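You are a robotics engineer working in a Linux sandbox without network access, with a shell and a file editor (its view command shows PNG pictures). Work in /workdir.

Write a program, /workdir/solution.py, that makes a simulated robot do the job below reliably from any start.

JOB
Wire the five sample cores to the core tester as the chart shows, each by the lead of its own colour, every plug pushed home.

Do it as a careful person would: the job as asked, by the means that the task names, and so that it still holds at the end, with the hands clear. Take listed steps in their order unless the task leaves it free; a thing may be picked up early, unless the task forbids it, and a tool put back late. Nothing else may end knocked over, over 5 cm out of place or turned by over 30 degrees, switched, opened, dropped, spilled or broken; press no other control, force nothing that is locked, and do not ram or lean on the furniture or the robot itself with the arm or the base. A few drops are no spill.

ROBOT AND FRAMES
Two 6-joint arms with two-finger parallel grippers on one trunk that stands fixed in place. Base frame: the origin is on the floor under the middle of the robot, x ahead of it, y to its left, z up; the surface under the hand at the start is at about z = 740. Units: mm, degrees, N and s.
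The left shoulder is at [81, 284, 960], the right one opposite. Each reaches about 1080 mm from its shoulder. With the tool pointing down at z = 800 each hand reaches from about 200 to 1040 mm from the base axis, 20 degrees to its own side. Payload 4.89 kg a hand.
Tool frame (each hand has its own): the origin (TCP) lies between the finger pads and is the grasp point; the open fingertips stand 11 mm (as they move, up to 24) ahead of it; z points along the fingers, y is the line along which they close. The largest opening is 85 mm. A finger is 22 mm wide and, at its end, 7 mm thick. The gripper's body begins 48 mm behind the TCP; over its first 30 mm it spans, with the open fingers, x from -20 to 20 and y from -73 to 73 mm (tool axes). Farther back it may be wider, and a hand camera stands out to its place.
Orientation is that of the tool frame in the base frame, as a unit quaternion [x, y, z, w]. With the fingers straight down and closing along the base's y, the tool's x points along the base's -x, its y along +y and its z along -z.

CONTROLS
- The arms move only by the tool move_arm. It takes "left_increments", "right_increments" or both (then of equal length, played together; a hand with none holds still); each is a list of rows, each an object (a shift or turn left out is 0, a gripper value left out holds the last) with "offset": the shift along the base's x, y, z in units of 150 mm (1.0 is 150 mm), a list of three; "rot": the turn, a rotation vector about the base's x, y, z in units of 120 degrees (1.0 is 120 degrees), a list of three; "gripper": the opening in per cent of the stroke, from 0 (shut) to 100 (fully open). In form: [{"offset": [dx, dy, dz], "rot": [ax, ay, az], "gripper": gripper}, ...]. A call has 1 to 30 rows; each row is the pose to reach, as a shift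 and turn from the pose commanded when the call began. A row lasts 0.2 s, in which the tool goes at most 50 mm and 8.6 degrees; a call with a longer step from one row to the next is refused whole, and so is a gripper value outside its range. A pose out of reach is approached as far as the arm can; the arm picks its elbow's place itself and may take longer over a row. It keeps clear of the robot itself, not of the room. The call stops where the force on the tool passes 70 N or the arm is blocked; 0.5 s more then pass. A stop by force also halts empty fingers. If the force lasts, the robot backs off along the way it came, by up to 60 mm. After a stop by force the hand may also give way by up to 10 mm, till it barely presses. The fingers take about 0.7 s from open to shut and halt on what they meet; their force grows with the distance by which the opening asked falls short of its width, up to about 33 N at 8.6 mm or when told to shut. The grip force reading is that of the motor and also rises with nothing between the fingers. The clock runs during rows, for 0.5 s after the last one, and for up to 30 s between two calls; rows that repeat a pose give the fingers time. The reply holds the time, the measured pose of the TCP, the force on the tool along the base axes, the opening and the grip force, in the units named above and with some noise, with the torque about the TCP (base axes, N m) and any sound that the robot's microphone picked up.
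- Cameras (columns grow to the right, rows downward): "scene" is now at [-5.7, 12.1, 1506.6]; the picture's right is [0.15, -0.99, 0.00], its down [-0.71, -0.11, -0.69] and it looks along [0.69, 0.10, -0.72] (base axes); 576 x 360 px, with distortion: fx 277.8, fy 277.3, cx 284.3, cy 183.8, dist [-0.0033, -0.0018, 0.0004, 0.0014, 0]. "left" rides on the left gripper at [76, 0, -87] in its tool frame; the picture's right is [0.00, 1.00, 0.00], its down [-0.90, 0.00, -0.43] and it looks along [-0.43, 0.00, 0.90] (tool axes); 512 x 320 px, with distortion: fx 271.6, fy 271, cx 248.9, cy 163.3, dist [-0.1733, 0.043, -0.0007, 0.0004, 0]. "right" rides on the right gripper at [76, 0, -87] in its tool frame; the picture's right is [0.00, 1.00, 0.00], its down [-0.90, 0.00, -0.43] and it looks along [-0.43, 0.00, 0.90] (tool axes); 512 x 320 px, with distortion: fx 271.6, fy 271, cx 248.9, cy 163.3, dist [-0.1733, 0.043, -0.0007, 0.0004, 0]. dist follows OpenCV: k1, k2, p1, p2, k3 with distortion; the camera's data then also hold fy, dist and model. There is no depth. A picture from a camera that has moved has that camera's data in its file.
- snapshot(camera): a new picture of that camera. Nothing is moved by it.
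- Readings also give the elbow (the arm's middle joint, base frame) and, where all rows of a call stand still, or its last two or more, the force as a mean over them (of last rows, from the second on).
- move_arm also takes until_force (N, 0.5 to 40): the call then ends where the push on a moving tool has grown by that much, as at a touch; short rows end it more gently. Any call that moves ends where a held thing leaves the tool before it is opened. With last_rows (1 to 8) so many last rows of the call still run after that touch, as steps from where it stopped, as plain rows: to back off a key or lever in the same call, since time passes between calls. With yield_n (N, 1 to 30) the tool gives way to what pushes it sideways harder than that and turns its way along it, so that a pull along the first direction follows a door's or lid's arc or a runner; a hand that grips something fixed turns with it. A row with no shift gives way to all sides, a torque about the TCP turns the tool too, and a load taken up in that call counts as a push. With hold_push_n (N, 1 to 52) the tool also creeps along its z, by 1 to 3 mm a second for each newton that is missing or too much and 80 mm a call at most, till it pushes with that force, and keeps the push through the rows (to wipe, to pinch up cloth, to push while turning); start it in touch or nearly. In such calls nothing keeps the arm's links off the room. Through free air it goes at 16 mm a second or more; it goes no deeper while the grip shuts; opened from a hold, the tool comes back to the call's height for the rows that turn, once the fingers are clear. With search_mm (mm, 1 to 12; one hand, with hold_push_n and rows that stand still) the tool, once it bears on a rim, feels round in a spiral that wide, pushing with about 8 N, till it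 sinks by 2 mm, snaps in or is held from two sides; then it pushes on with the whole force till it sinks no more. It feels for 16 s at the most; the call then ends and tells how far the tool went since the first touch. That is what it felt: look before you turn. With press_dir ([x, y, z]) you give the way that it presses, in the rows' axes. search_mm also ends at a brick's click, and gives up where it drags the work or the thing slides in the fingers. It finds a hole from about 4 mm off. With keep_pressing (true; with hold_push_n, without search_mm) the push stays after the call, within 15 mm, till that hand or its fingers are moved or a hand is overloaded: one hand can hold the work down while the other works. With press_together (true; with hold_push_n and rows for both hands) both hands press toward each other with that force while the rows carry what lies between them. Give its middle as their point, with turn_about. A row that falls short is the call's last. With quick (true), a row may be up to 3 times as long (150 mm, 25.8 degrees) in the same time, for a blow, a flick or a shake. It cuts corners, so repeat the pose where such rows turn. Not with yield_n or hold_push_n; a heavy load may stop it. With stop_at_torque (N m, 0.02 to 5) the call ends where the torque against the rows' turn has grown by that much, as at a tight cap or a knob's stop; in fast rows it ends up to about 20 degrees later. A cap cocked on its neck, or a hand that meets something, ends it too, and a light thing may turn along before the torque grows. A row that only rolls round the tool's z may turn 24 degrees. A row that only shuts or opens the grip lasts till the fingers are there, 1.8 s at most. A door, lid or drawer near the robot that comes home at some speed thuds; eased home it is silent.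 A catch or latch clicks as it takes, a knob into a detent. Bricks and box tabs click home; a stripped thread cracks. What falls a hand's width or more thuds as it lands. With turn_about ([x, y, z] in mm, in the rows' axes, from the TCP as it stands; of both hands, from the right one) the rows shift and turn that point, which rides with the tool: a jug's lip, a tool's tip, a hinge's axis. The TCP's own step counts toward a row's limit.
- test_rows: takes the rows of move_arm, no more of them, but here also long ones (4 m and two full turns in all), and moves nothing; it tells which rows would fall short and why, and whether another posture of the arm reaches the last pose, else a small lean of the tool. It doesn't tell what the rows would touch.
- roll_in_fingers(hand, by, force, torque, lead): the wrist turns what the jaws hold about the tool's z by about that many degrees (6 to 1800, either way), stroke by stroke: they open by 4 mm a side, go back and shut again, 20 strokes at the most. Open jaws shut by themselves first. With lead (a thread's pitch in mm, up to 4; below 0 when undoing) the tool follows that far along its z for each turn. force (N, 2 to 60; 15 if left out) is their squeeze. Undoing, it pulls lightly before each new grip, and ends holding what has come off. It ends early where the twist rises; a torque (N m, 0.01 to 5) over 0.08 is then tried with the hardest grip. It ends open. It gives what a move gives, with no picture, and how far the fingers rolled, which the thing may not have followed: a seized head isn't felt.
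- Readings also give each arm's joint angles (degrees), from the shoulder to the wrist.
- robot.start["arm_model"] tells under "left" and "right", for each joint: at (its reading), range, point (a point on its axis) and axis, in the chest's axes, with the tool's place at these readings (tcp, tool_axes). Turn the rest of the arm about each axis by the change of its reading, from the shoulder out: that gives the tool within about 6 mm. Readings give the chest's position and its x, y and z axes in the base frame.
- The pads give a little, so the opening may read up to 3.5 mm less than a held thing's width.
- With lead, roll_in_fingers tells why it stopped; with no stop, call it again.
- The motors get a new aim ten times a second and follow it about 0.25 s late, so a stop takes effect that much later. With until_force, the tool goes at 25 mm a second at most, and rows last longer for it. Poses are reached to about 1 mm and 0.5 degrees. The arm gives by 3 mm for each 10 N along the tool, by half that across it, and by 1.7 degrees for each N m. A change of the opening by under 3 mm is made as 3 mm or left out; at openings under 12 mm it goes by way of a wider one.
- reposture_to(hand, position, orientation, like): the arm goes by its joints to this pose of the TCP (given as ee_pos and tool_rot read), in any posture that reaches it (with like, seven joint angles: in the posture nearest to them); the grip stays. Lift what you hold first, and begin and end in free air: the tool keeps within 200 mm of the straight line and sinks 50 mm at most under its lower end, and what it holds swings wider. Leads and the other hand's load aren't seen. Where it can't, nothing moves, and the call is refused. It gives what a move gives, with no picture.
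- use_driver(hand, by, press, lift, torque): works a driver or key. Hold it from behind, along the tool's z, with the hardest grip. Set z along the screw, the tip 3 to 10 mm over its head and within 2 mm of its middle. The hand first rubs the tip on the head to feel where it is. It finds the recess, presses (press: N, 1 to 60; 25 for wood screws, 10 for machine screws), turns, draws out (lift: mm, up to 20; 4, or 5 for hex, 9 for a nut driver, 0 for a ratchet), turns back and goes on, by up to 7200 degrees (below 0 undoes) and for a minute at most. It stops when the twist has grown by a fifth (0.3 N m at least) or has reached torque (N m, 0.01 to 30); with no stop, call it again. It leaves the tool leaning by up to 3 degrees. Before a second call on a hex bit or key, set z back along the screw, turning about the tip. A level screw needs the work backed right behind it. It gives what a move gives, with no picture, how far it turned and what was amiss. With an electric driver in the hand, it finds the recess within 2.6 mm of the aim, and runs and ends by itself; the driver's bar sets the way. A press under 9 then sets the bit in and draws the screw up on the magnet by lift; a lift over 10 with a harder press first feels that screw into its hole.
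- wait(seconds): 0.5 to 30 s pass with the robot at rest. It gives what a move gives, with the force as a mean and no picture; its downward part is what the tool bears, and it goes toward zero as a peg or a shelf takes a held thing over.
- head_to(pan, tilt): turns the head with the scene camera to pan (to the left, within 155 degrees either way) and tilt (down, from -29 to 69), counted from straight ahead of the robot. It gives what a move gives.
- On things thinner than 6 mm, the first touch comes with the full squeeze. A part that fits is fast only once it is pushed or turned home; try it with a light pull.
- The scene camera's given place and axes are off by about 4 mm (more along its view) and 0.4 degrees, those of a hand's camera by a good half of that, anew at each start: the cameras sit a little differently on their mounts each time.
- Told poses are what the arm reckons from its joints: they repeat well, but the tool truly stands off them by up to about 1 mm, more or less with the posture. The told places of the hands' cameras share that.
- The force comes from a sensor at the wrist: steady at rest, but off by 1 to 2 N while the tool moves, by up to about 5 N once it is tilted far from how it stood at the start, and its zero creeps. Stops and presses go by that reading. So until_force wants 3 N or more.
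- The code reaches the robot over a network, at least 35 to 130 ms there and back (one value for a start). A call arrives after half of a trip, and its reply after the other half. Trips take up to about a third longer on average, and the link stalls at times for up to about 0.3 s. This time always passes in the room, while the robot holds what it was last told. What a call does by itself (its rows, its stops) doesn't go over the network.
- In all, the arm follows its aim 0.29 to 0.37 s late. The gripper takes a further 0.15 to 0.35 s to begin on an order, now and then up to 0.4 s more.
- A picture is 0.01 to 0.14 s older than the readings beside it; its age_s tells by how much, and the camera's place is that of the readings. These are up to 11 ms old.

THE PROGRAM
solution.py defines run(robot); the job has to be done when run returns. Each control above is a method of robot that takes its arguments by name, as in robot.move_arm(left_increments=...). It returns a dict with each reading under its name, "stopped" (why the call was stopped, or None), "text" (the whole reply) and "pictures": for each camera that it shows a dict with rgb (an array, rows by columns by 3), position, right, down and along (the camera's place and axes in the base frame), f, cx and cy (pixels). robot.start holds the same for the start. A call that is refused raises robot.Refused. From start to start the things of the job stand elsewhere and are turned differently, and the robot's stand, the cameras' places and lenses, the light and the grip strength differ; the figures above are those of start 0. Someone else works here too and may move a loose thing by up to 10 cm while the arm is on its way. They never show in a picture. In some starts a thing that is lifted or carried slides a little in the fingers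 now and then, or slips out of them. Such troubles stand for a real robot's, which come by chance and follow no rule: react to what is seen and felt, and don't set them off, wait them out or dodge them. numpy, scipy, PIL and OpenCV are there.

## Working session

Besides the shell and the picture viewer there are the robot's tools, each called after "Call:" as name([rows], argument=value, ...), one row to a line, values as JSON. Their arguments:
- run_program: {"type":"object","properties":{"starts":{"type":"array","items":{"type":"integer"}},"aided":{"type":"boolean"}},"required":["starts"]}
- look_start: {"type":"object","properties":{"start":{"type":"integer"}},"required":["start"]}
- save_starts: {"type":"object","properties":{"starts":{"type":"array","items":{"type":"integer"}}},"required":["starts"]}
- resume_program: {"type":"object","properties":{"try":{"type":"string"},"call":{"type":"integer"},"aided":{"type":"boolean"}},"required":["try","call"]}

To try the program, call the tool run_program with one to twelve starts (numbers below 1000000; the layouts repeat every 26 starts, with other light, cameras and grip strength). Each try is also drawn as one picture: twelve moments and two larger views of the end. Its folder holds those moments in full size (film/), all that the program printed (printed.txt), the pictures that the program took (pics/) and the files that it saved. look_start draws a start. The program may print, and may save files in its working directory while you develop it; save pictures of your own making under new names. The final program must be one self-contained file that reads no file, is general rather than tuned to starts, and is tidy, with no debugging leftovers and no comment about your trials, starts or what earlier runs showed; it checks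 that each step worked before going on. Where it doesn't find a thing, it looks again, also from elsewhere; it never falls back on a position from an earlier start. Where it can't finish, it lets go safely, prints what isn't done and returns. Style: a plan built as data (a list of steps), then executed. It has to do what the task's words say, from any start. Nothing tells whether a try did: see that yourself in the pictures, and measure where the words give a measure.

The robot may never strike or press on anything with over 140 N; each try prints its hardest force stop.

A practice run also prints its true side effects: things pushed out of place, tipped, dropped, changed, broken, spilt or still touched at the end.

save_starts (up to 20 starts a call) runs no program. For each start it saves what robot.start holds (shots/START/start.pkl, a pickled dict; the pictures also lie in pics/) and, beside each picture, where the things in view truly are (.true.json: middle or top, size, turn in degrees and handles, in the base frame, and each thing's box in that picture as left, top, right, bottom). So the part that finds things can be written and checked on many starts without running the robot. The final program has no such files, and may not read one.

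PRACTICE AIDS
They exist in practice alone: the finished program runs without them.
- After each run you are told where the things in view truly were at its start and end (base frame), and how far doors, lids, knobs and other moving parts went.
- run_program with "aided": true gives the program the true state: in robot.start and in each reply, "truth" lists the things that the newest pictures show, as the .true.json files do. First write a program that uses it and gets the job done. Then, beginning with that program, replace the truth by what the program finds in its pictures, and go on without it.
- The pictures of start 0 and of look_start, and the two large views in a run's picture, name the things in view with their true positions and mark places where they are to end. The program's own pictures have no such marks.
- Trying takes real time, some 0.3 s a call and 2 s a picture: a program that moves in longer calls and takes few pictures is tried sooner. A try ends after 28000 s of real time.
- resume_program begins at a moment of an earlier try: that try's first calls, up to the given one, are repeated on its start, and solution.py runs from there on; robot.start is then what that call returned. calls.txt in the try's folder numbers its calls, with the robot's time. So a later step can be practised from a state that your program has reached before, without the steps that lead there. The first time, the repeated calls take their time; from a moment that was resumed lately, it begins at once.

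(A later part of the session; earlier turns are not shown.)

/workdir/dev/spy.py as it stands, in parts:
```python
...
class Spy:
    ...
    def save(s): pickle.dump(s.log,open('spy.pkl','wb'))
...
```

View /workdir/tmp/v.png

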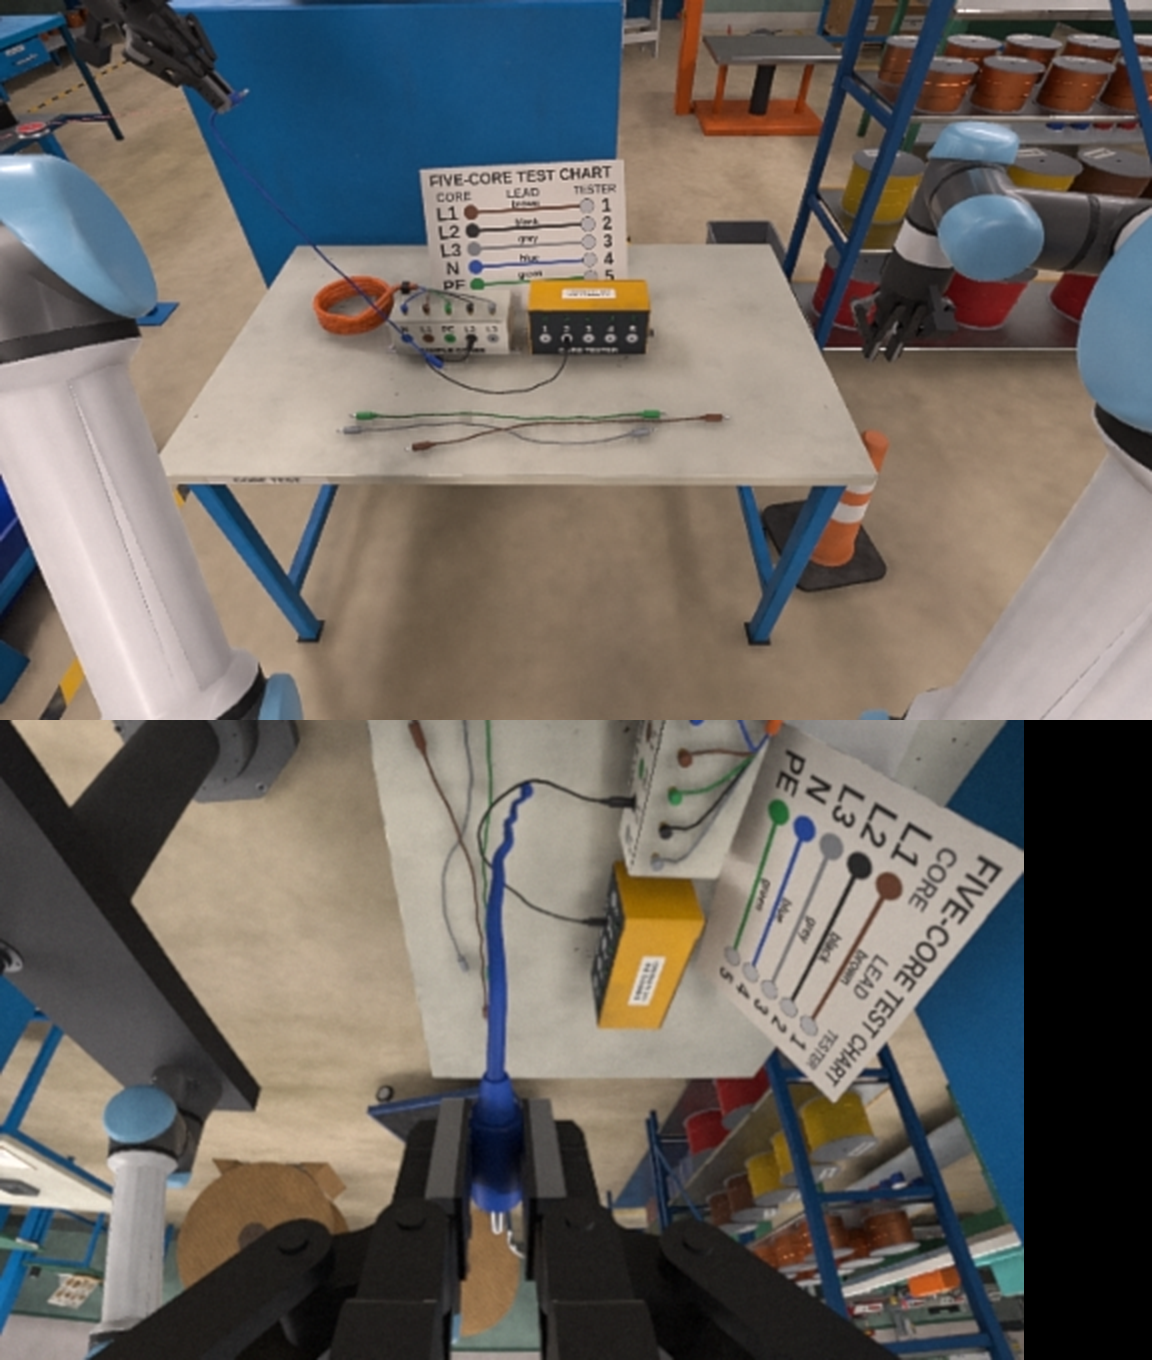

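```bash
cd /workdir && cmp solution.py tmp/final_051.py && echo same; grep -n -E "open\(|pickle|truth|sys\.path|TODO|debug" solution.py | head
```

```text
same
```

Call:
run_program(starts=[4004,4006,4008,4012,4014,4017,4018,4019,4020,4025,4026,4027])

```text
start 4004: the program ran to its end; ended at 444 s after 210 calls; force stops 0; side effects: none; picture: runs/053_start4004/film.png
truly, at the start (base frame, mm): grey test lead middle [625.0, -19.0, 742.0]; test plug middle [622.0, 239.0, 746.0], turned 123.0 degrees; test plug middle [629.0, -277.0, 746.0], turned 3.0 degrees; green test lead middle [690.0, 133.0, 743.0]; test plug middle [687.0, 391.0, 746.0], turned 1.0 degrees; test plug middle [692.0, -125.0, 746.0], turned 180.0 degrees; brown test lead middle [788.0, 139.0, 743.0]; test plug middle [857.0, 385.0, 746.0], turned -12.0 degrees; test plug middle [725.0, -108.0, 746.0], turned 176.0 degrees; blue test lead middle [755.0, 110.0, 743.0]; test plug middle [742.0, 366.0, 746.0], turned -177.0 degrees; test plug middle [785.0, -145.0, 746.0], turned 7.0 degrees; black test lead middle [789.0, -12.0, 744.0]; test plug middle [779.0, 225.0, 747.0], turned 11.0 degrees; test plug middle [736.0, -257.0, 746.0], turned 176.0 degrees
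truly, at the end (base frame, mm): grey test lead middle [733.0, 16.0, 762.0]; test plug middle [863.0, 111.0, 785.0], turned -65.0 degrees; test plug middle [863.0, -75.0, 785.0], turned 119.0 degrees; green test lead middle [761.0, 17.0, 771.0]; test plug middle [863.0, 195.0, 785.0], turned -82.0 degrees; test plug middle [863.0, -159.0, 785.0], turned -98.0 degrees; brown test lead middle [737.0, 119.0, 760.0]; test plug middle [863.0, 237.0, 785.0], turned -86.0 degrees; test plug middle [863.0, 9.0, 785.0], turned -96.0 degrees; blue test lead middle [779.0, 81.0, 772.0]; test plug middle [863.0, 279.0, 785.0], turned 51.0 degrees; test plug middle [863.0, -117.0, 785.0], turned 101.0 degrees; black test lead middle [734.0, 56.0, 758.0]; test plug middle [863.0, 153.0, 785.0], turned -87.0 degrees; test plug middle [863.0, -33.0, 785.0], turned -94.0 degrees
The chart shows brown to 1, black to 2, grey to 3, blue to 4, green to 5.
All five cores are wired.

start 4006: the program ran to its end; ended at 453 s after 228 calls; force stops 0; side effects: none; picture: runs/053_start4006/film.png
truly, at the start (base frame, mm): grey test lead middle [631.0, 107.0, 742.0]; test plug middle [652.0, 364.0, 746.0], turned 118.0 degrees; test plug middle [609.0, -150.0, 746.0], turned -2.0 degrees; green test lead middle [672.0, 148.0, 743.0]; test plug middle [697.0, 404.0, 746.0], turned -5.0 degrees; test plug middle [645.0, -109.0, 746.0], turned 174.0 degrees; brown test lead middle [694.0, 76.0, 743.0]; test plug middle [725.0, 332.0, 746.0], turned -7.0 degrees; test plug middle [660.0, -180.0, 746.0], turned 172.0 degrees; blue test lead middle [852.0, 139.0, 742.0]; test plug middle [860.0, 396.0, 746.0], turned 121.0 degrees; test plug middle [844.0,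 -119.0, 746.0], turned 1.0 degrees; black test lead middle [767.0, 102.0, 743.0]; test plug middle [820.0, 355.0, 746.0], turned -12.0 degrees; test plug middle [712.0, -150.0, 746.0], turned 167.0 degrees
truly, at the end (base frame, mm): grey test lead middle [734.0, 62.0, 762.0]; test plug middle [863.0, 161.0, 785.0], turned 83.0 degrees; test plug middle [863.0, -25.0, 785.0], turned 91.0 degrees; green test lead middle [761.0, 66.0, 771.0]; test plug middle [863.0, 245.0, 785.0], turned -79.0 degrees; test plug middle [863.0, -109.0, 785.0], turned 152.0 degrees; brown test lead middle [737.0, 168.0, 761.0]; test plug middle [863.0, 287.0, 785.0], turned -67.0 degrees; test plug middle [863.0, 59.0, 785.0], turned 136.0 degrees; blue test lead middle [780.0, 131.0, 770.0]; test plug middle [863.0, 329.0, 785.0], turned 85.0 degrees; test plug middle [863.0, -67.0, 785.0], turned 91.0 degrees; black test lead middle [735.0, 103.0, 757.0]; test plug middle [863.0, 203.0, 785.0], turned 57.0 degrees; test plug middle [863.0, 17.0, 785.0], turned -99.0 degrees
The chart shows brown to 1, black to 2, grey to 3, blue to 4, green to 5.
All five cores are wired.

start 4008: the program ran to its end; ended at 460 s after 228 calls; force stops 0; side effects: none; picture: runs/053_start4008/film.png
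truly, at the start (base frame, mm): grey test lead middle [632.0, 26.0, 742.0]; test plug middle [617.0, 283.0, 746.0], turned 14.0 degrees; test plug middle [648.0, -232.0, 746.0], turned 11.0 degrees; green test lead middle [662.0, 148.0, 743.0]; test plug middle [695.0, 404.0, 746.0], turned -7.0 degrees; test plug middle [627.0, -108.0, 747.0], turned 177.0 degrees; brown test lead middle [745.0, 25.0, 743.0]; test plug middle [748.0, 283.0, 746.0], turned 180.0 degrees; test plug middle [750.0, -232.0, 746.0], turned -1.0 degrees; blue test lead middle [798.0, 190.0, 742.0]; test plug middle [763.0, 445.0, 746.0], turned 20.0 degrees; test plug middle [834.0, -66.0, 746.0], turned 20.0 degrees; black test lead middle [753.0, -21.0, 744.0]; test plug middle [828.0, 226.0, 747.0], turned 163.0 degrees; test plug middle [697.0, -273.0, 746.0], turned -13.0 degrees
truly, at the end (base frame, mm): grey test lead middle [732.0, 65.0, 763.0]; test plug middle [863.0, 161.0, 785.0], turned -45.0 degrees; test plug middle [863.0, -25.0, 785.0], turned 121.0 degrees; green test lead middle [762.0, 67.0, 767.0]; test plug middle [863.0, 245.0, 785.0], turned -86.0 degrees; test plug middle [863.0, -109.0, 785.0], turned -94.0 degrees; brown test lead middle [737.0, 169.0, 761.0]; test plug middle [863.0, 287.0, 785.0], turned -58.0 degrees; test plug middle [863.0, 59.0, 785.0], turned 130.0 degrees; blue test lead middle [780.0, 130.0, 769.0]; test plug middle [863.0, 329.0, 785.0], turned -44.0 degrees; test plug middle [863.0, -67.0, 785.0], turned 94.0 degrees; black test lead middle [735.0, 103.0, 756.0]; test plug middle [863.0, 203.0, 785.0], turned 89.0 degrees; test plug middle [863.0, 17.0, 785.0], turned 91.0 degrees
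The chart shows brown to 1, black to 2, grey to 3, blue to 4, green to 5.
All five cores are wired.

start 4012: the program ran to its end; ended at 448 s after 222 calls; force stops 0; side effects: none; picture: runs/053_start4012/film.png
truly, at the start (base frame, mm): grey test lead middle [636.0, -172.0, 742.0]; test plug middle [651.0, 85.0, 746.0], turned 119.0 degrees; test plug middle [621.0, -430.0, 746.0], turned -1.0 degrees; green test lead middle [706.0, 50.0, 743.0]; test plug middle [699.0, 308.0, 746.0], turned 3.0 degrees; test plug middle [715.0, -207.0, 746.0], turned -179.0 degrees; brown test lead middle [708.0, -105.0, 743.0]; test plug middle [731.0, 151.0, 746.0], turned -4.0 degrees; test plug middle [686.0, -361.0, 746.0], turned 175.0 degrees; blue test lead middle [758.0, -13.0, 742.0]; test plug middle [751.0, 245.0, 746.0], turned 18.0 degrees; test plug middle [764.0, -271.0, 746.0], turned 5.0 degrees; black test lead middle [800.0, -83.0, 743.0]; test plug middle [825.0, 174.0, 746.0], turned -5.0 degrees; test plug middle [772.0, -340.0, 746.0], turned 174.0 degrees
truly, at the end (base frame, mm): grey test lead middle [734.0, -82.0, 759.0]; test plug middle [863.0, 11.0, 785.0], turned 66.0 degrees; test plug middle [863.0, -175.0, 785.0], turned 110.0 degrees; green test lead middle [761.0, -84.0, 769.0]; test plug middle [863.0, 95.0, 785.0], turned -87.0 degrees; test plug middle [863.0, -258.0, 785.0], turned 130.0 degrees; brown test lead middle [737.0, 20.0, 759.0]; test plug middle [863.0, 137.0, 785.0], turned -85.0 degrees; test plug middle [863.0, -91.0, 785.0], turned -96.0 degrees; blue test lead middle [779.0, -19.0, 773.0]; test plug middle [863.0, 179.0, 785.0], turned -29.0 degrees; test plug middle [863.0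, -217.0, 785.0], turned -153.0 degrees; black test lead middle [733.0, -43.0, 758.0]; test plug middle [863.0, 53.0, 785.0], turned -50.0 degrees; test plug middle [863.0, -133.0, 785.0], turned -97.0 degrees
The chart shows brown to 1, black to 2, grey to 3, blue to 4, green to 5.
All five cores are wired.

start 4014: the program ran to its end; ended at 453 s after 226 calls; force stops 0; side effects: none; picture: runs/053_start4014/film.png
truly, at the start (base frame, mm): grey test lead middle [655.0, -41.0, 743.0]; test plug middle [598.0, 201.0, 746.0], turned 33.0 degrees; test plug middle [650.0, -297.0, 746.0], turned 176.0 degrees; green test lead middle [653.0, 66.0, 743.0]; test plug middle [695.0, 320.0, 746.0], turned -7.0 degrees; test plug middle [610.0, -189.0, 746.0], turned 170.0 degrees; brown test lead middle [761.0, -27.0, 743.0]; test plug middle [726.0, 228.0, 747.0], turned -156.0 degrees; test plug middle [779.0, -285.0, 746.0], turned 3.0 degrees; blue test lead middle [727.0, 70.0, 742.0]; test plug middle [768.0, 324.0, 746.0], turned 143.0 degrees; test plug middle [701.0, -186.0, 746.0], turned -5.0 degrees; black test lead middle [844.0, 85.0, 743.0]; test plug middle [846.0, 343.0, 746.0], turned 0.0 degrees; test plug middle [839.0, -173.0, 746.0], turned 179.0 degrees
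truly, at the end (base frame, mm): grey test lead middle [733.0, 14.0, 760.0]; test plug middle [863.0, 111.0, 785.0], turned -88.0 degrees; test plug middle [863.0, -75.0, 785.0], turned -95.0 degrees; green test lead middle [762.0, 16.0, 768.0]; test plug middle [863.0, 195.0, 785.0], turned -60.0 degrees; test plug middle [863.0, -159.0, 785.0], turned 96.0 degrees; brown test lead middle [738.0, 119.0, 759.0]; test plug middle [863.0, 237.0, 785.0], turned 89.0 degrees; test plug middle [863.0, 9.0, 785.0], turned 96.0 degrees; blue test lead middle [779.0, 81.0, 774.0]; test plug middle [863.0, 279.0, 785.0], turned 23.0 degrees; test plug middle [863.0, -117.0, 785.0], turned 100.0 degrees; black test lead middle [734.0, 53.0, 758.0]; test plug middle [863.0, 153.0, 785.0], turned 86.0 degrees; test plug middle [863.0, -33.0, 785.0], turned 93.0 degrees
The chart shows brown to 1, black to 2, grey to 3, blue to 4, green to 5.
All five cores are wired.

start 4017: the program ran to its end; ended at 443 s after 222 calls; force stops 0; side effects: none; picture: runs/053_start4017/film.png
truly, at the start (base frame, mm): grey test lead middle [683.0, -59.0, 742.0]; test plug middle [657.0, 198.0, 746.0], turned 54.0 degrees; test plug middle [710.0, -315.0, 746.0], turned 9.0 degrees; green test lead middle [655.0, 36.0, 743.0]; test plug middle [619.0, 291.0, 746.0], turned 9.0 degrees; test plug middle [689.0, -220.0, 746.0], turned -172.0 degrees; brown test lead middle [713.0, 74.0, 743.0]; test plug middle [680.0, 330.0, 746.0], turned 8.0 degrees; test plug middle [745.0, -182.0, 746.0], turned -173.0 degrees; blue test lead middle [839.0, 117.0, 742.0]; test plug middle [834.0, 374.0, 746.0], turned 124.0 degrees; test plug middle [844.0, -141.0,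 746.0], turned 4.0 degrees; black test lead middle [781.0, 10.0, 743.0]; test plug middle [757.0, 267.0, 746.0], turned 6.0 degrees; test plug middle [803.0, -247.0, 746.0], turned -175.0 degrees
truly, at the end (base frame, mm): grey test lead middle [733.0, 15.0, 761.0]; test plug middle [863.0, 111.0, 785.0], turned 83.0 degrees; test plug middle [863.0, -75.0, 785.0], turned 96.0 degrees; green test lead middle [761.0, 16.0, 771.0]; test plug middle [863.0, 195.0, 785.0], turned 82.0 degrees; test plug middle [863.0, -159.0, 785.0], turned 100.0 degrees; brown test lead middle [737.0, 119.0, 761.0]; test plug middle [863.0, 237.0, 785.0], turned -81.0 degrees; test plug middle [863.0, 9.0, 785.0], turned -97.0 degrees; blue test lead middle [780.0, 81.0, 769.0]; test plug middle [863.0, 279.0, 785.0], turned 83.0 degrees; test plug middle [863.0, -117.0, 785.0], turned 95.0 degrees; black test lead middle [735.0, 53.0, 756.0]; test plug middle [863.0, 153.0, 785.0], turned -85.0 degrees; test plug middle [863.0, -33.0, 785.0], turned -96.0 degrees
The chart shows brown to 1, black to 2, grey to 3, blue to 4, green to 5.
All five cores are wired.

start 4018: the program ran to its end; ended at 499 s after 234 calls; force stops 0; side effects: none; picture: runs/053_start4018/film.png
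truly, at the start (base frame, mm): grey test lead middle [637.0, 44.0, 742.0]; test plug middle [626.0, 301.0, 746.0], turned 125.0 degrees; test plug middle [648.0, -214.0, 746.0], turned 5.0 degrees; green test lead middle [739.0, 127.0, 743.0]; test plug middle [816.0, 371.0, 746.0], turned -13.0 degrees; test plug middle [700.0, -122.0, 746.0], turned -178.0 degrees; brown test lead middle [819.0, -77.0, 743.0]; test plug middle [779.0, 175.0, 746.0], turned -162.0 degrees; test plug middle [819.0, -334.0, 746.0], turned -3.0 degrees; blue test lead middle [748.0, 18.0, 743.0]; test plug middle [760.0, 274.0, 746.0], turned -13.0 degrees; test plug middle [732.0, -238.0, 746.0], turned 175.0 degrees; black test lead middle [855.0, 4.0, 743.0]; test plug middle [836.0, 261.0, 746.0], turned 4.0 degrees; test plug middle [873.0, -254.0, 746.0], turned -176.0 degrees
truly, at the end (base frame, mm): grey test lead middle [733.0, 13.0, 762.0]; test plug middle [863.0, 111.0, 785.0], turned -80.0 degrees; test plug middle [863.0, -75.0, 785.0], turned -98.0 degrees; green test lead middle [762.0, 16.0, 766.0]; test plug middle [863.0, 195.0, 785.0], turned -84.0 degrees; test plug middle [863.0, -159.0, 785.0], turned -97.0 degrees; brown test lead middle [737.0, 117.0, 760.0]; test plug middle [863.0, 237.0, 785.0], turned -88.0 degrees; test plug middle [863.0, 9.0, 785.0], turned -92.0 degrees; blue test lead middle [778.0, 80.0, 775.0]; test plug middle [863.0, 279.0, 785.0], turned -72.0 degrees; test plug middle [863.0, -117.0, 785.0], turned 107.0 degrees; black test lead middle [734.0, 55.0, 758.0]; test plug middle [863.0, 153.0, 785.0], turned 83.0 degrees; test plug middle [863.0, -33.0, 785.0], turned 96.0 degrees
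The chart shows brown to 1, black to 2, grey to 3, blue to 4, green to 5.
All five cores are wired.

start 4019: the program ran to its end; ended at 514 s after 259 calls; force stops 0; side effects: none; picture: runs/053_start4019/film.png
truly, at the start (base frame, mm): grey test lead middle [714.0, 15.0, 743.0]; test plug middle [669.0, 266.0, 746.0], turned 177.0 degrees; test plug middle [727.0, -234.0, 746.0], turned -21.0 degrees; green test lead middle [657.0, 87.0, 743.0]; test plug middle [694.0, 333.0, 746.0], turned 4.0 degrees; test plug middle [674.0, -149.0, 746.0], turned -149.0 degrees; brown test lead middle [807.0, 15.0, 743.0]; test plug middle [837.0, 270.0, 746.0], turned -5.0 degrees; test plug middle [780.0, -240.0, 746.0], turned 173.0 degrees; blue test lead middle [779.0, 181.0, 742.0]; test plug middle [793.0, 439.0, 746.0], turned 11.0 degrees; test plug middle [766.0, -77.0, 746.0], turned 1.0 degrees; black test lead middle [806.0, 97.0, 744.0]; test plug middle [814.0, 354.0, 746.0], turned -179.0 degrees; test plug middle [818.0, -160.0, 746.0], turned 1.0 degrees
truly, at the end (base frame, mm): grey test lead middle [733.0, 63.0, 763.0]; test plug middle [863.0, 161.0, 785.0], turned 62.0 degrees; test plug middle [863.0, -25.0, 785.0], turned 99.0 degrees; green test lead middle [762.0, 66.0, 767.0]; test plug middle [863.0, 245.0, 785.0], turned -85.0 degrees; test plug middle [863.0, -109.0, 785.0], turned -96.0 degrees; brown test lead middle [738.0, 167.0, 759.0]; test plug middle [863.0, 287.0, 785.0], turned 83.0 degrees; test plug middle [863.0, 59.0, 785.0], turned -126.0 degrees; blue test lead middle [779.0, 131.0, 771.0]; test plug middle [863.0, 329.0, 785.0], turned -71.0 degrees; test plug middle [863.0, -67.0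, 785.0], turned -125.0 degrees; black test lead middle [735.0, 106.0, 757.0]; test plug middle [863.0, 203.0, 785.0], turned 89.0 degrees; test plug middle [863.0, 17.0, 785.0], turned 91.0 degrees
The chart shows brown to 1, black to 2, grey to 3, blue to 4, green to 5.
All five cores are wired.

start 4020: the program ran to its end; ended at 453 s after 222 calls; force stops 0; side effects: none; picture: runs/053_start4020/film.png
truly, at the start (base frame, mm): grey test lead middle [650.0, -94.0, 743.0]; test plug middle [670.0, 164.0, 746.0], turned 176.0 degrees; test plug middle [637.0, -351.0, 746.0], turned -3.0 degrees; green test lead middle [765.0, 152.0, 743.0]; test plug middle [770.0, 410.0, 746.0], turned -1.0 degrees; test plug middle [758.0, -106.0, 746.0], turned 178.0 degrees; brown test lead middle [711.0, 3.0, 743.0]; test plug middle [728.0, 261.0, 746.0], turned -3.0 degrees; test plug middle [693.0, -254.0, 746.0], turned 176.0 degrees; blue test lead middle [674.0, -7.0, 743.0]; test plug middle [687.0, 251.0, 746.0], turned 176.0 degrees; test plug middle [657.0, -265.0, 746.0], turned -3.0 degrees; black test lead middle [841.0, 95.0, 743.0]; test plug middle [876.0, 351.0, 746.0], turned -7.0 degrees; test plug middle [803.0, -160.0, 746.0], turned 171.0 degrees
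truly, at the end (base frame, mm): grey test lead middle [733.0, 14.0, 761.0]; test plug middle [863.0, 111.0, 785.0], turned -87.0 degrees; test plug middle [863.0, -75.0, 785.0], turned 93.0 degrees; green test lead middle [763.0, 16.0, 766.0]; test plug middle [863.0, 195.0, 785.0], turned -89.0 degrees; test plug middle [863.0, -159.0, 785.0], turned -92.0 degrees; brown test lead middle [737.0, 116.0, 761.0]; test plug middle [863.0, 237.0, 785.0], turned -90.0 degrees; test plug middle [863.0, 9.0, 785.0], turned -91.0 degrees; blue test lead middle [778.0, 81.0, 775.0]; test plug middle [863.0, 279.0, 785.0], turned 21.0 degrees; test plug middle [863.0, -117.0, 785.0], turned 92.0 degrees; black test lead middle [734.0, 54.0, 758.0]; test plug middle [863.0, 153.0, 785.0], turned 55.0 degrees; test plug middle [863.0, -33.0, 785.0], turned 163.0 degrees
The chart shows brown to 1, black to 2, grey to 3, blue to 4, green to 5.
All five cores are wired.

start 4025: the program ran to its end; ended at 426 s after 210 calls; force stops 0; side effects: none; picture: runs/053_start4025/film.png
truly, at the start (base frame, mm): grey test lead middle [624.0, 6.0, 742.0]; test plug middle [606.0, 263.0, 746.0], turned 59.0 degrees; test plug middle [641.0, -252.0, 746.0], turned 7.0 degrees; green test lead middle [649.0, 82.0, 743.0]; test plug middle [644.0, 340.0, 746.0], turned 1.0 degrees; test plug middle [651.0, -176.0, 746.0], turned -180.0 degrees; brown test lead middle [725.0, 2.0, 744.0]; test plug middle [801.0, 243.0, 750.0], turned -15.0 degrees; test plug middle [698.0, -254.0, 746.0], turned 175.0 degrees; blue test lead middle [746.0, 93.0, 743.0]; test plug middle [727.0, 351.0, 746.0], turned 3.0 degrees; test plug middle [762.0, -164.0, 746.0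], turned -177.0 degrees; black test lead middle [829.0, 23.0, 743.0]; test plug middle [812.0, 280.0, 746.0], turned 4.0 degrees; test plug middle [846.0, -235.0, 746.0], turned -177.0 degrees
truly, at the end (base frame, mm): grey test lead middle [734.0, 15.0, 760.0]; test plug middle [863.0, 111.0, 785.0], turned 82.0 degrees; test plug middle [863.0, -75.0, 785.0], turned -101.0 degrees; green test lead middle [762.0, 16.0, 769.0]; test plug middle [863.0, 195.0, 785.0], turned -53.0 degrees; test plug middle [863.0, -159.0, 785.0], turned -99.0 degrees; brown test lead middle [738.0, 128.0, 761.0]; test plug middle [863.0, 237.0, 785.0], turned -95.0 degrees; test plug middle [863.0, 9.0, 785.0], turned -83.0 degrees; blue test lead middle [779.0, 81.0, 775.0]; test plug middle [863.0, 279.0, 785.0], turned 44.0 degrees; test plug middle [863.0, -117.0, 785.0], turned 121.0 degrees; black test lead middle [734.0, 53.0, 758.0]; test plug middle [863.0, 153.0, 785.0], turned -68.0 degrees; test plug middle [863.0, -33.0, 785.0], turned 99.0 degrees
The chart shows brown to 1, black to 2, grey to 3, blue to 4, green to 5.
All five cores are wired.

start 4026: the program ran to its end; ended at 446 s after 222 calls; force stops 0; side effects: none; picture: runs/053_start4026/film.png
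truly, at the start (base frame, mm): grey test lead middle [730.0, -64.0, 743.0]; test plug middle [648.0, 177.0, 747.0], turned 10.0 degrees; test plug middle [769.0, -316.0, 746.0], turned -178.0 degrees; green test lead middle [689.0, 113.0, 743.0]; test plug middle [676.0, 367.0, 746.0], turned 10.0 degrees; test plug middle [728.0, -132.0, 747.0], turned -144.0 degrees; brown test lead middle [732.0, -5.0, 743.0]; test plug middle [752.0, 250.0, 746.0], turned 179.0 degrees; test plug middle [696.0, -259.0, 746.0], turned -5.0 degrees; blue test lead middle [849.0, 157.0, 742.0]; test plug middle [861.0, 415.0, 746.0], turned 120.0 degrees; test plug middle [838.0, -100.0, 746.0], turned 0.0 degrees; black test lead middle [795.0, 87.0, 743.0]; test plug middle [792.0, 345.0, 746.0], turned 1.0 degrees; test plug middle [797.0, -171.0, 746.0], turned -180.0 degrees
truly, at the end (base frame, mm): grey test lead middle [733.0, 23.0, 760.0]; test plug middle [863.0, 111.0, 785.0], turned -88.0 degrees; test plug middle [863.0, -75.0, 785.0], turned -94.0 degrees; green test lead middle [763.0, 18.0, 771.0]; test plug middle [863.0, 195.0, 785.0], turned 91.0 degrees; test plug middle [863.0, -159.0, 785.0], turned 89.0 degrees; brown test lead middle [737.0, 113.0, 760.0]; test plug middle [863.0, 237.0, 785.0], turned 71.0 degrees; test plug middle [863.0, 9.0, 785.0], turned 96.0 degrees; blue test lead middle [786.0, 81.0, 758.0]; test plug middle [863.0, 279.0, 785.0], turned 80.0 degrees; test plug middle [863.0, -117.0, 785.0], turned 93.0 degrees; black test lead middle [734.0, 54.0, 759.0]; test plug middle [863.0, 153.0, 785.0], turned -82.0 degrees; test plug middle [863.0, -33.0, 785.0], turned 95.0 degrees
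The chart shows brown to 1, black to 2, grey to 3, blue to 4, green to 5.
All five cores are wired.

start 4027: the program ran to its end; ended at 477 s after 236 calls; force stops 0; side effects: none; picture: runs/053_start4027/film.png
truly, at the start (base frame, mm): grey test lead middle [638.0, -23.0, 742.0]; test plug middle [613.0, 234.0, 746.0], turned 128.0 degrees; test plug middle [663.0, -280.0, 746.0], turned 8.0 degrees; green test lead middle [677.0, 8.0, 743.0]; test plug middle [649.0, 265.0, 746.0], turned 7.0 degrees; test plug middle [702.0, -249.0, 746.0], turned -175.0 degrees; brown test lead middle [728.0, -70.0, 743.0]; test plug middle [729.0, 188.0, 746.0], turned 0.0 degrees; test plug middle [725.0, -328.0, 746.0], turned 179.0 degrees; blue test lead middle [855.0, 23.0, 742.0]; test plug middle [845.0, 281.0, 746.0], turned 124.0 degrees; test plug middle [864.0, -235.0, 746.0], turned 5.0 degrees; black test lead middle [781.0, 70.0, 743.0]; test plug middle [794.0, 328.0, 746.0], turned -3.0 degrees; test plug middle [765.0, -187.0, 746.0], turned 176.0 degrees
truly, at the end (base frame, mm): grey test lead middle [733.0, 14.0, 761.0]; test plug middle [863.0, 111.0, 785.0], turned -52.0 degrees; test plug middle [863.0, -75.0, 785.0], turned 122.0 degrees; green test lead middle [761.0, 17.0, 769.0]; test plug middle [863.0, 195.0, 785.0], turned -66.0 degrees; test plug middle [863.0, -159.0, 785.0], turned -92.0 degrees; brown test lead middle [737.0, 119.0, 760.0]; test plug middle [863.0, 237.0, 785.0], turned 55.0 degrees; test plug middle [863.0, 9.0, 785.0], turned 165.0 degrees; blue test lead middle [786.0, 81.0, 758.0]; test plug middle [863.0, 279.0, 785.0], turned 86.0 degrees; test plug middle [863.0, -117.0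, 785.0], turned 95.0 degrees; black test lead middle [734.0, 53.0, 759.0]; test plug middle [863.0, 153.0, 785.0], turned 12.0 degrees; test plug middle [863.0, -33.0, 785.0], turned -141.0 degrees
The chart shows brown to 1, black to 2, grey to 3, blue to 4, green to 5.
leave_seated: a plug may not be home yet
All five cores are wired.
```

```bash
cd /workdir; cmp solution.py tmp/final_051.py && cmp solution.py runs/053_start4027/solution.py && echo final-in-place; python - <<'E'
from PIL import Image
import glob
fs=sorted(glob.glob('/workdir/runs/053_*/film.png'))
W=Image.new('RGB',(1600,3*250+0))
for i,f in enumerate(fs):
    W.paste(Image.open(f).crop((640,600,1280,1000)).resize((400,250),Image.LANCZOS),(400*(i%4),250*(i//4)))
W.save('/workdir/tmp/v.png')
E
grep -L "^All five" runs/051_*/printed.txt runs/053_*/printed.txt; cat runs/051_*/printed.txt runs/053_*/printed.txt | sort | uniq -c
```

```text
final-in-place
     24 All five cores are wired.
     24 The chart shows brown to 1, black to 2, grey to 3, blue to 4, green to 5.
      1 leave_seated: a plug may not be home yet
```

View /workdir/tmp/v.png

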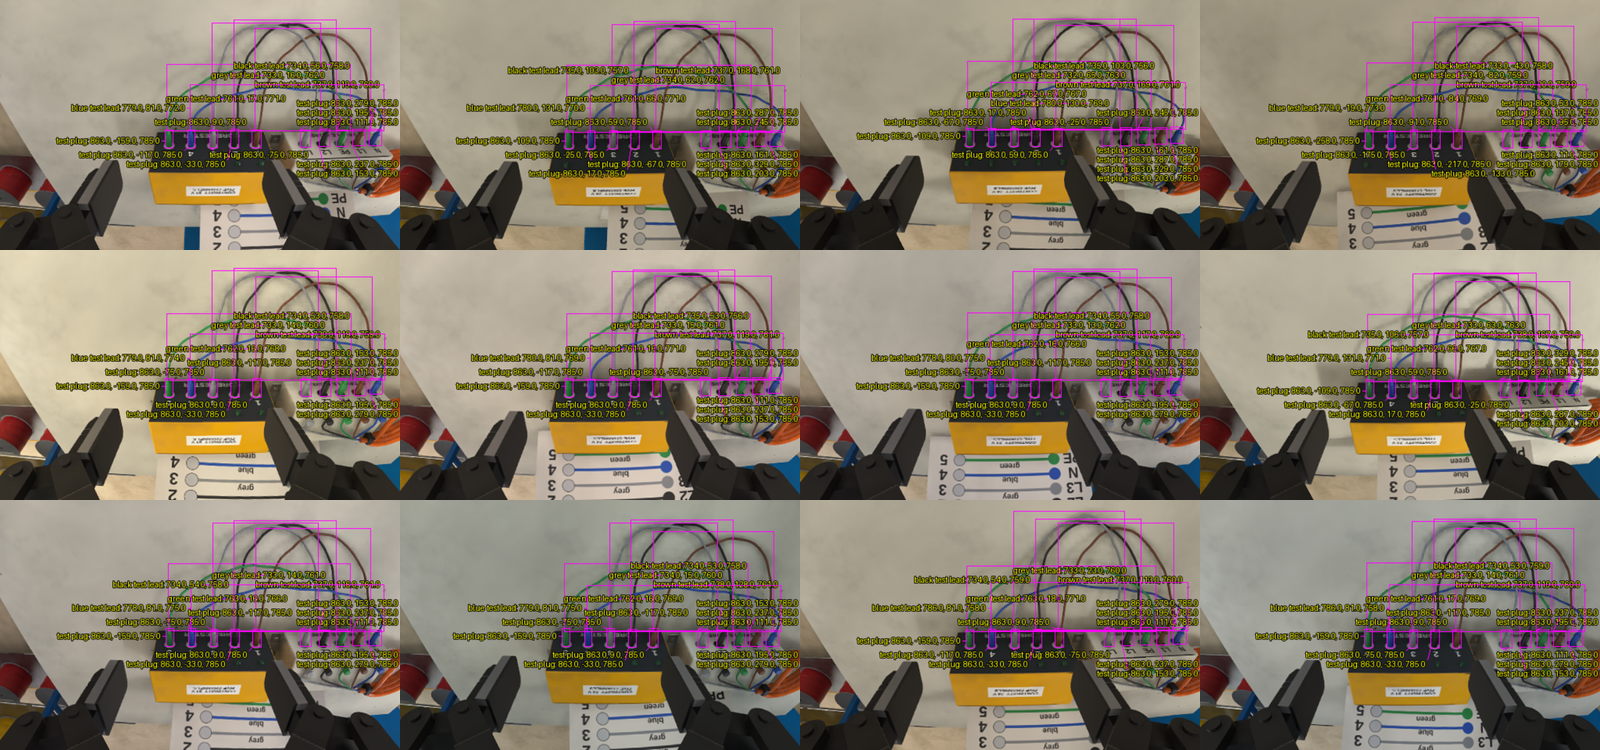

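View /workdir/runs/053_start4027/film.png

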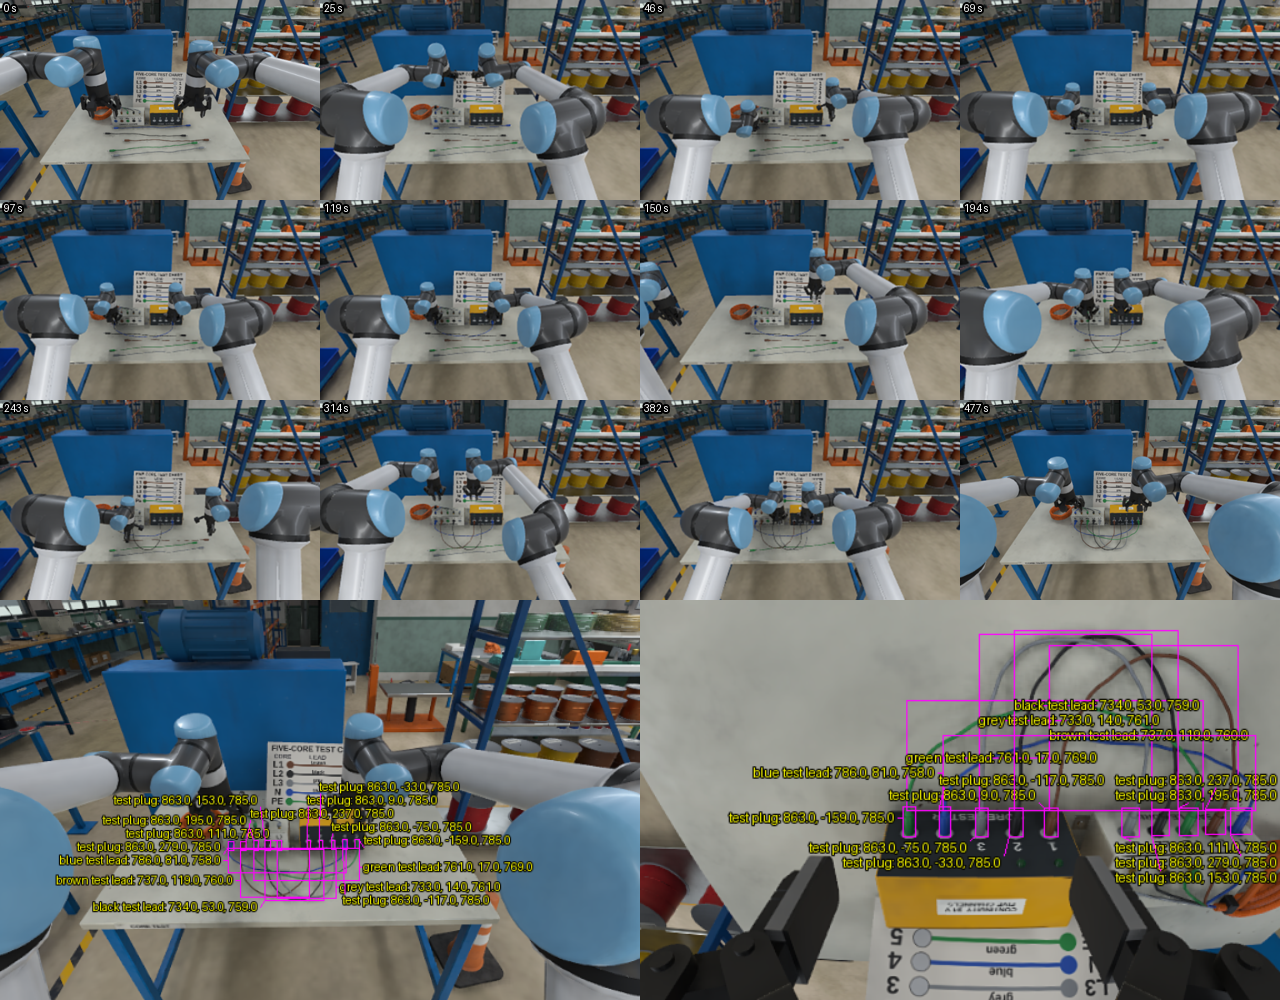

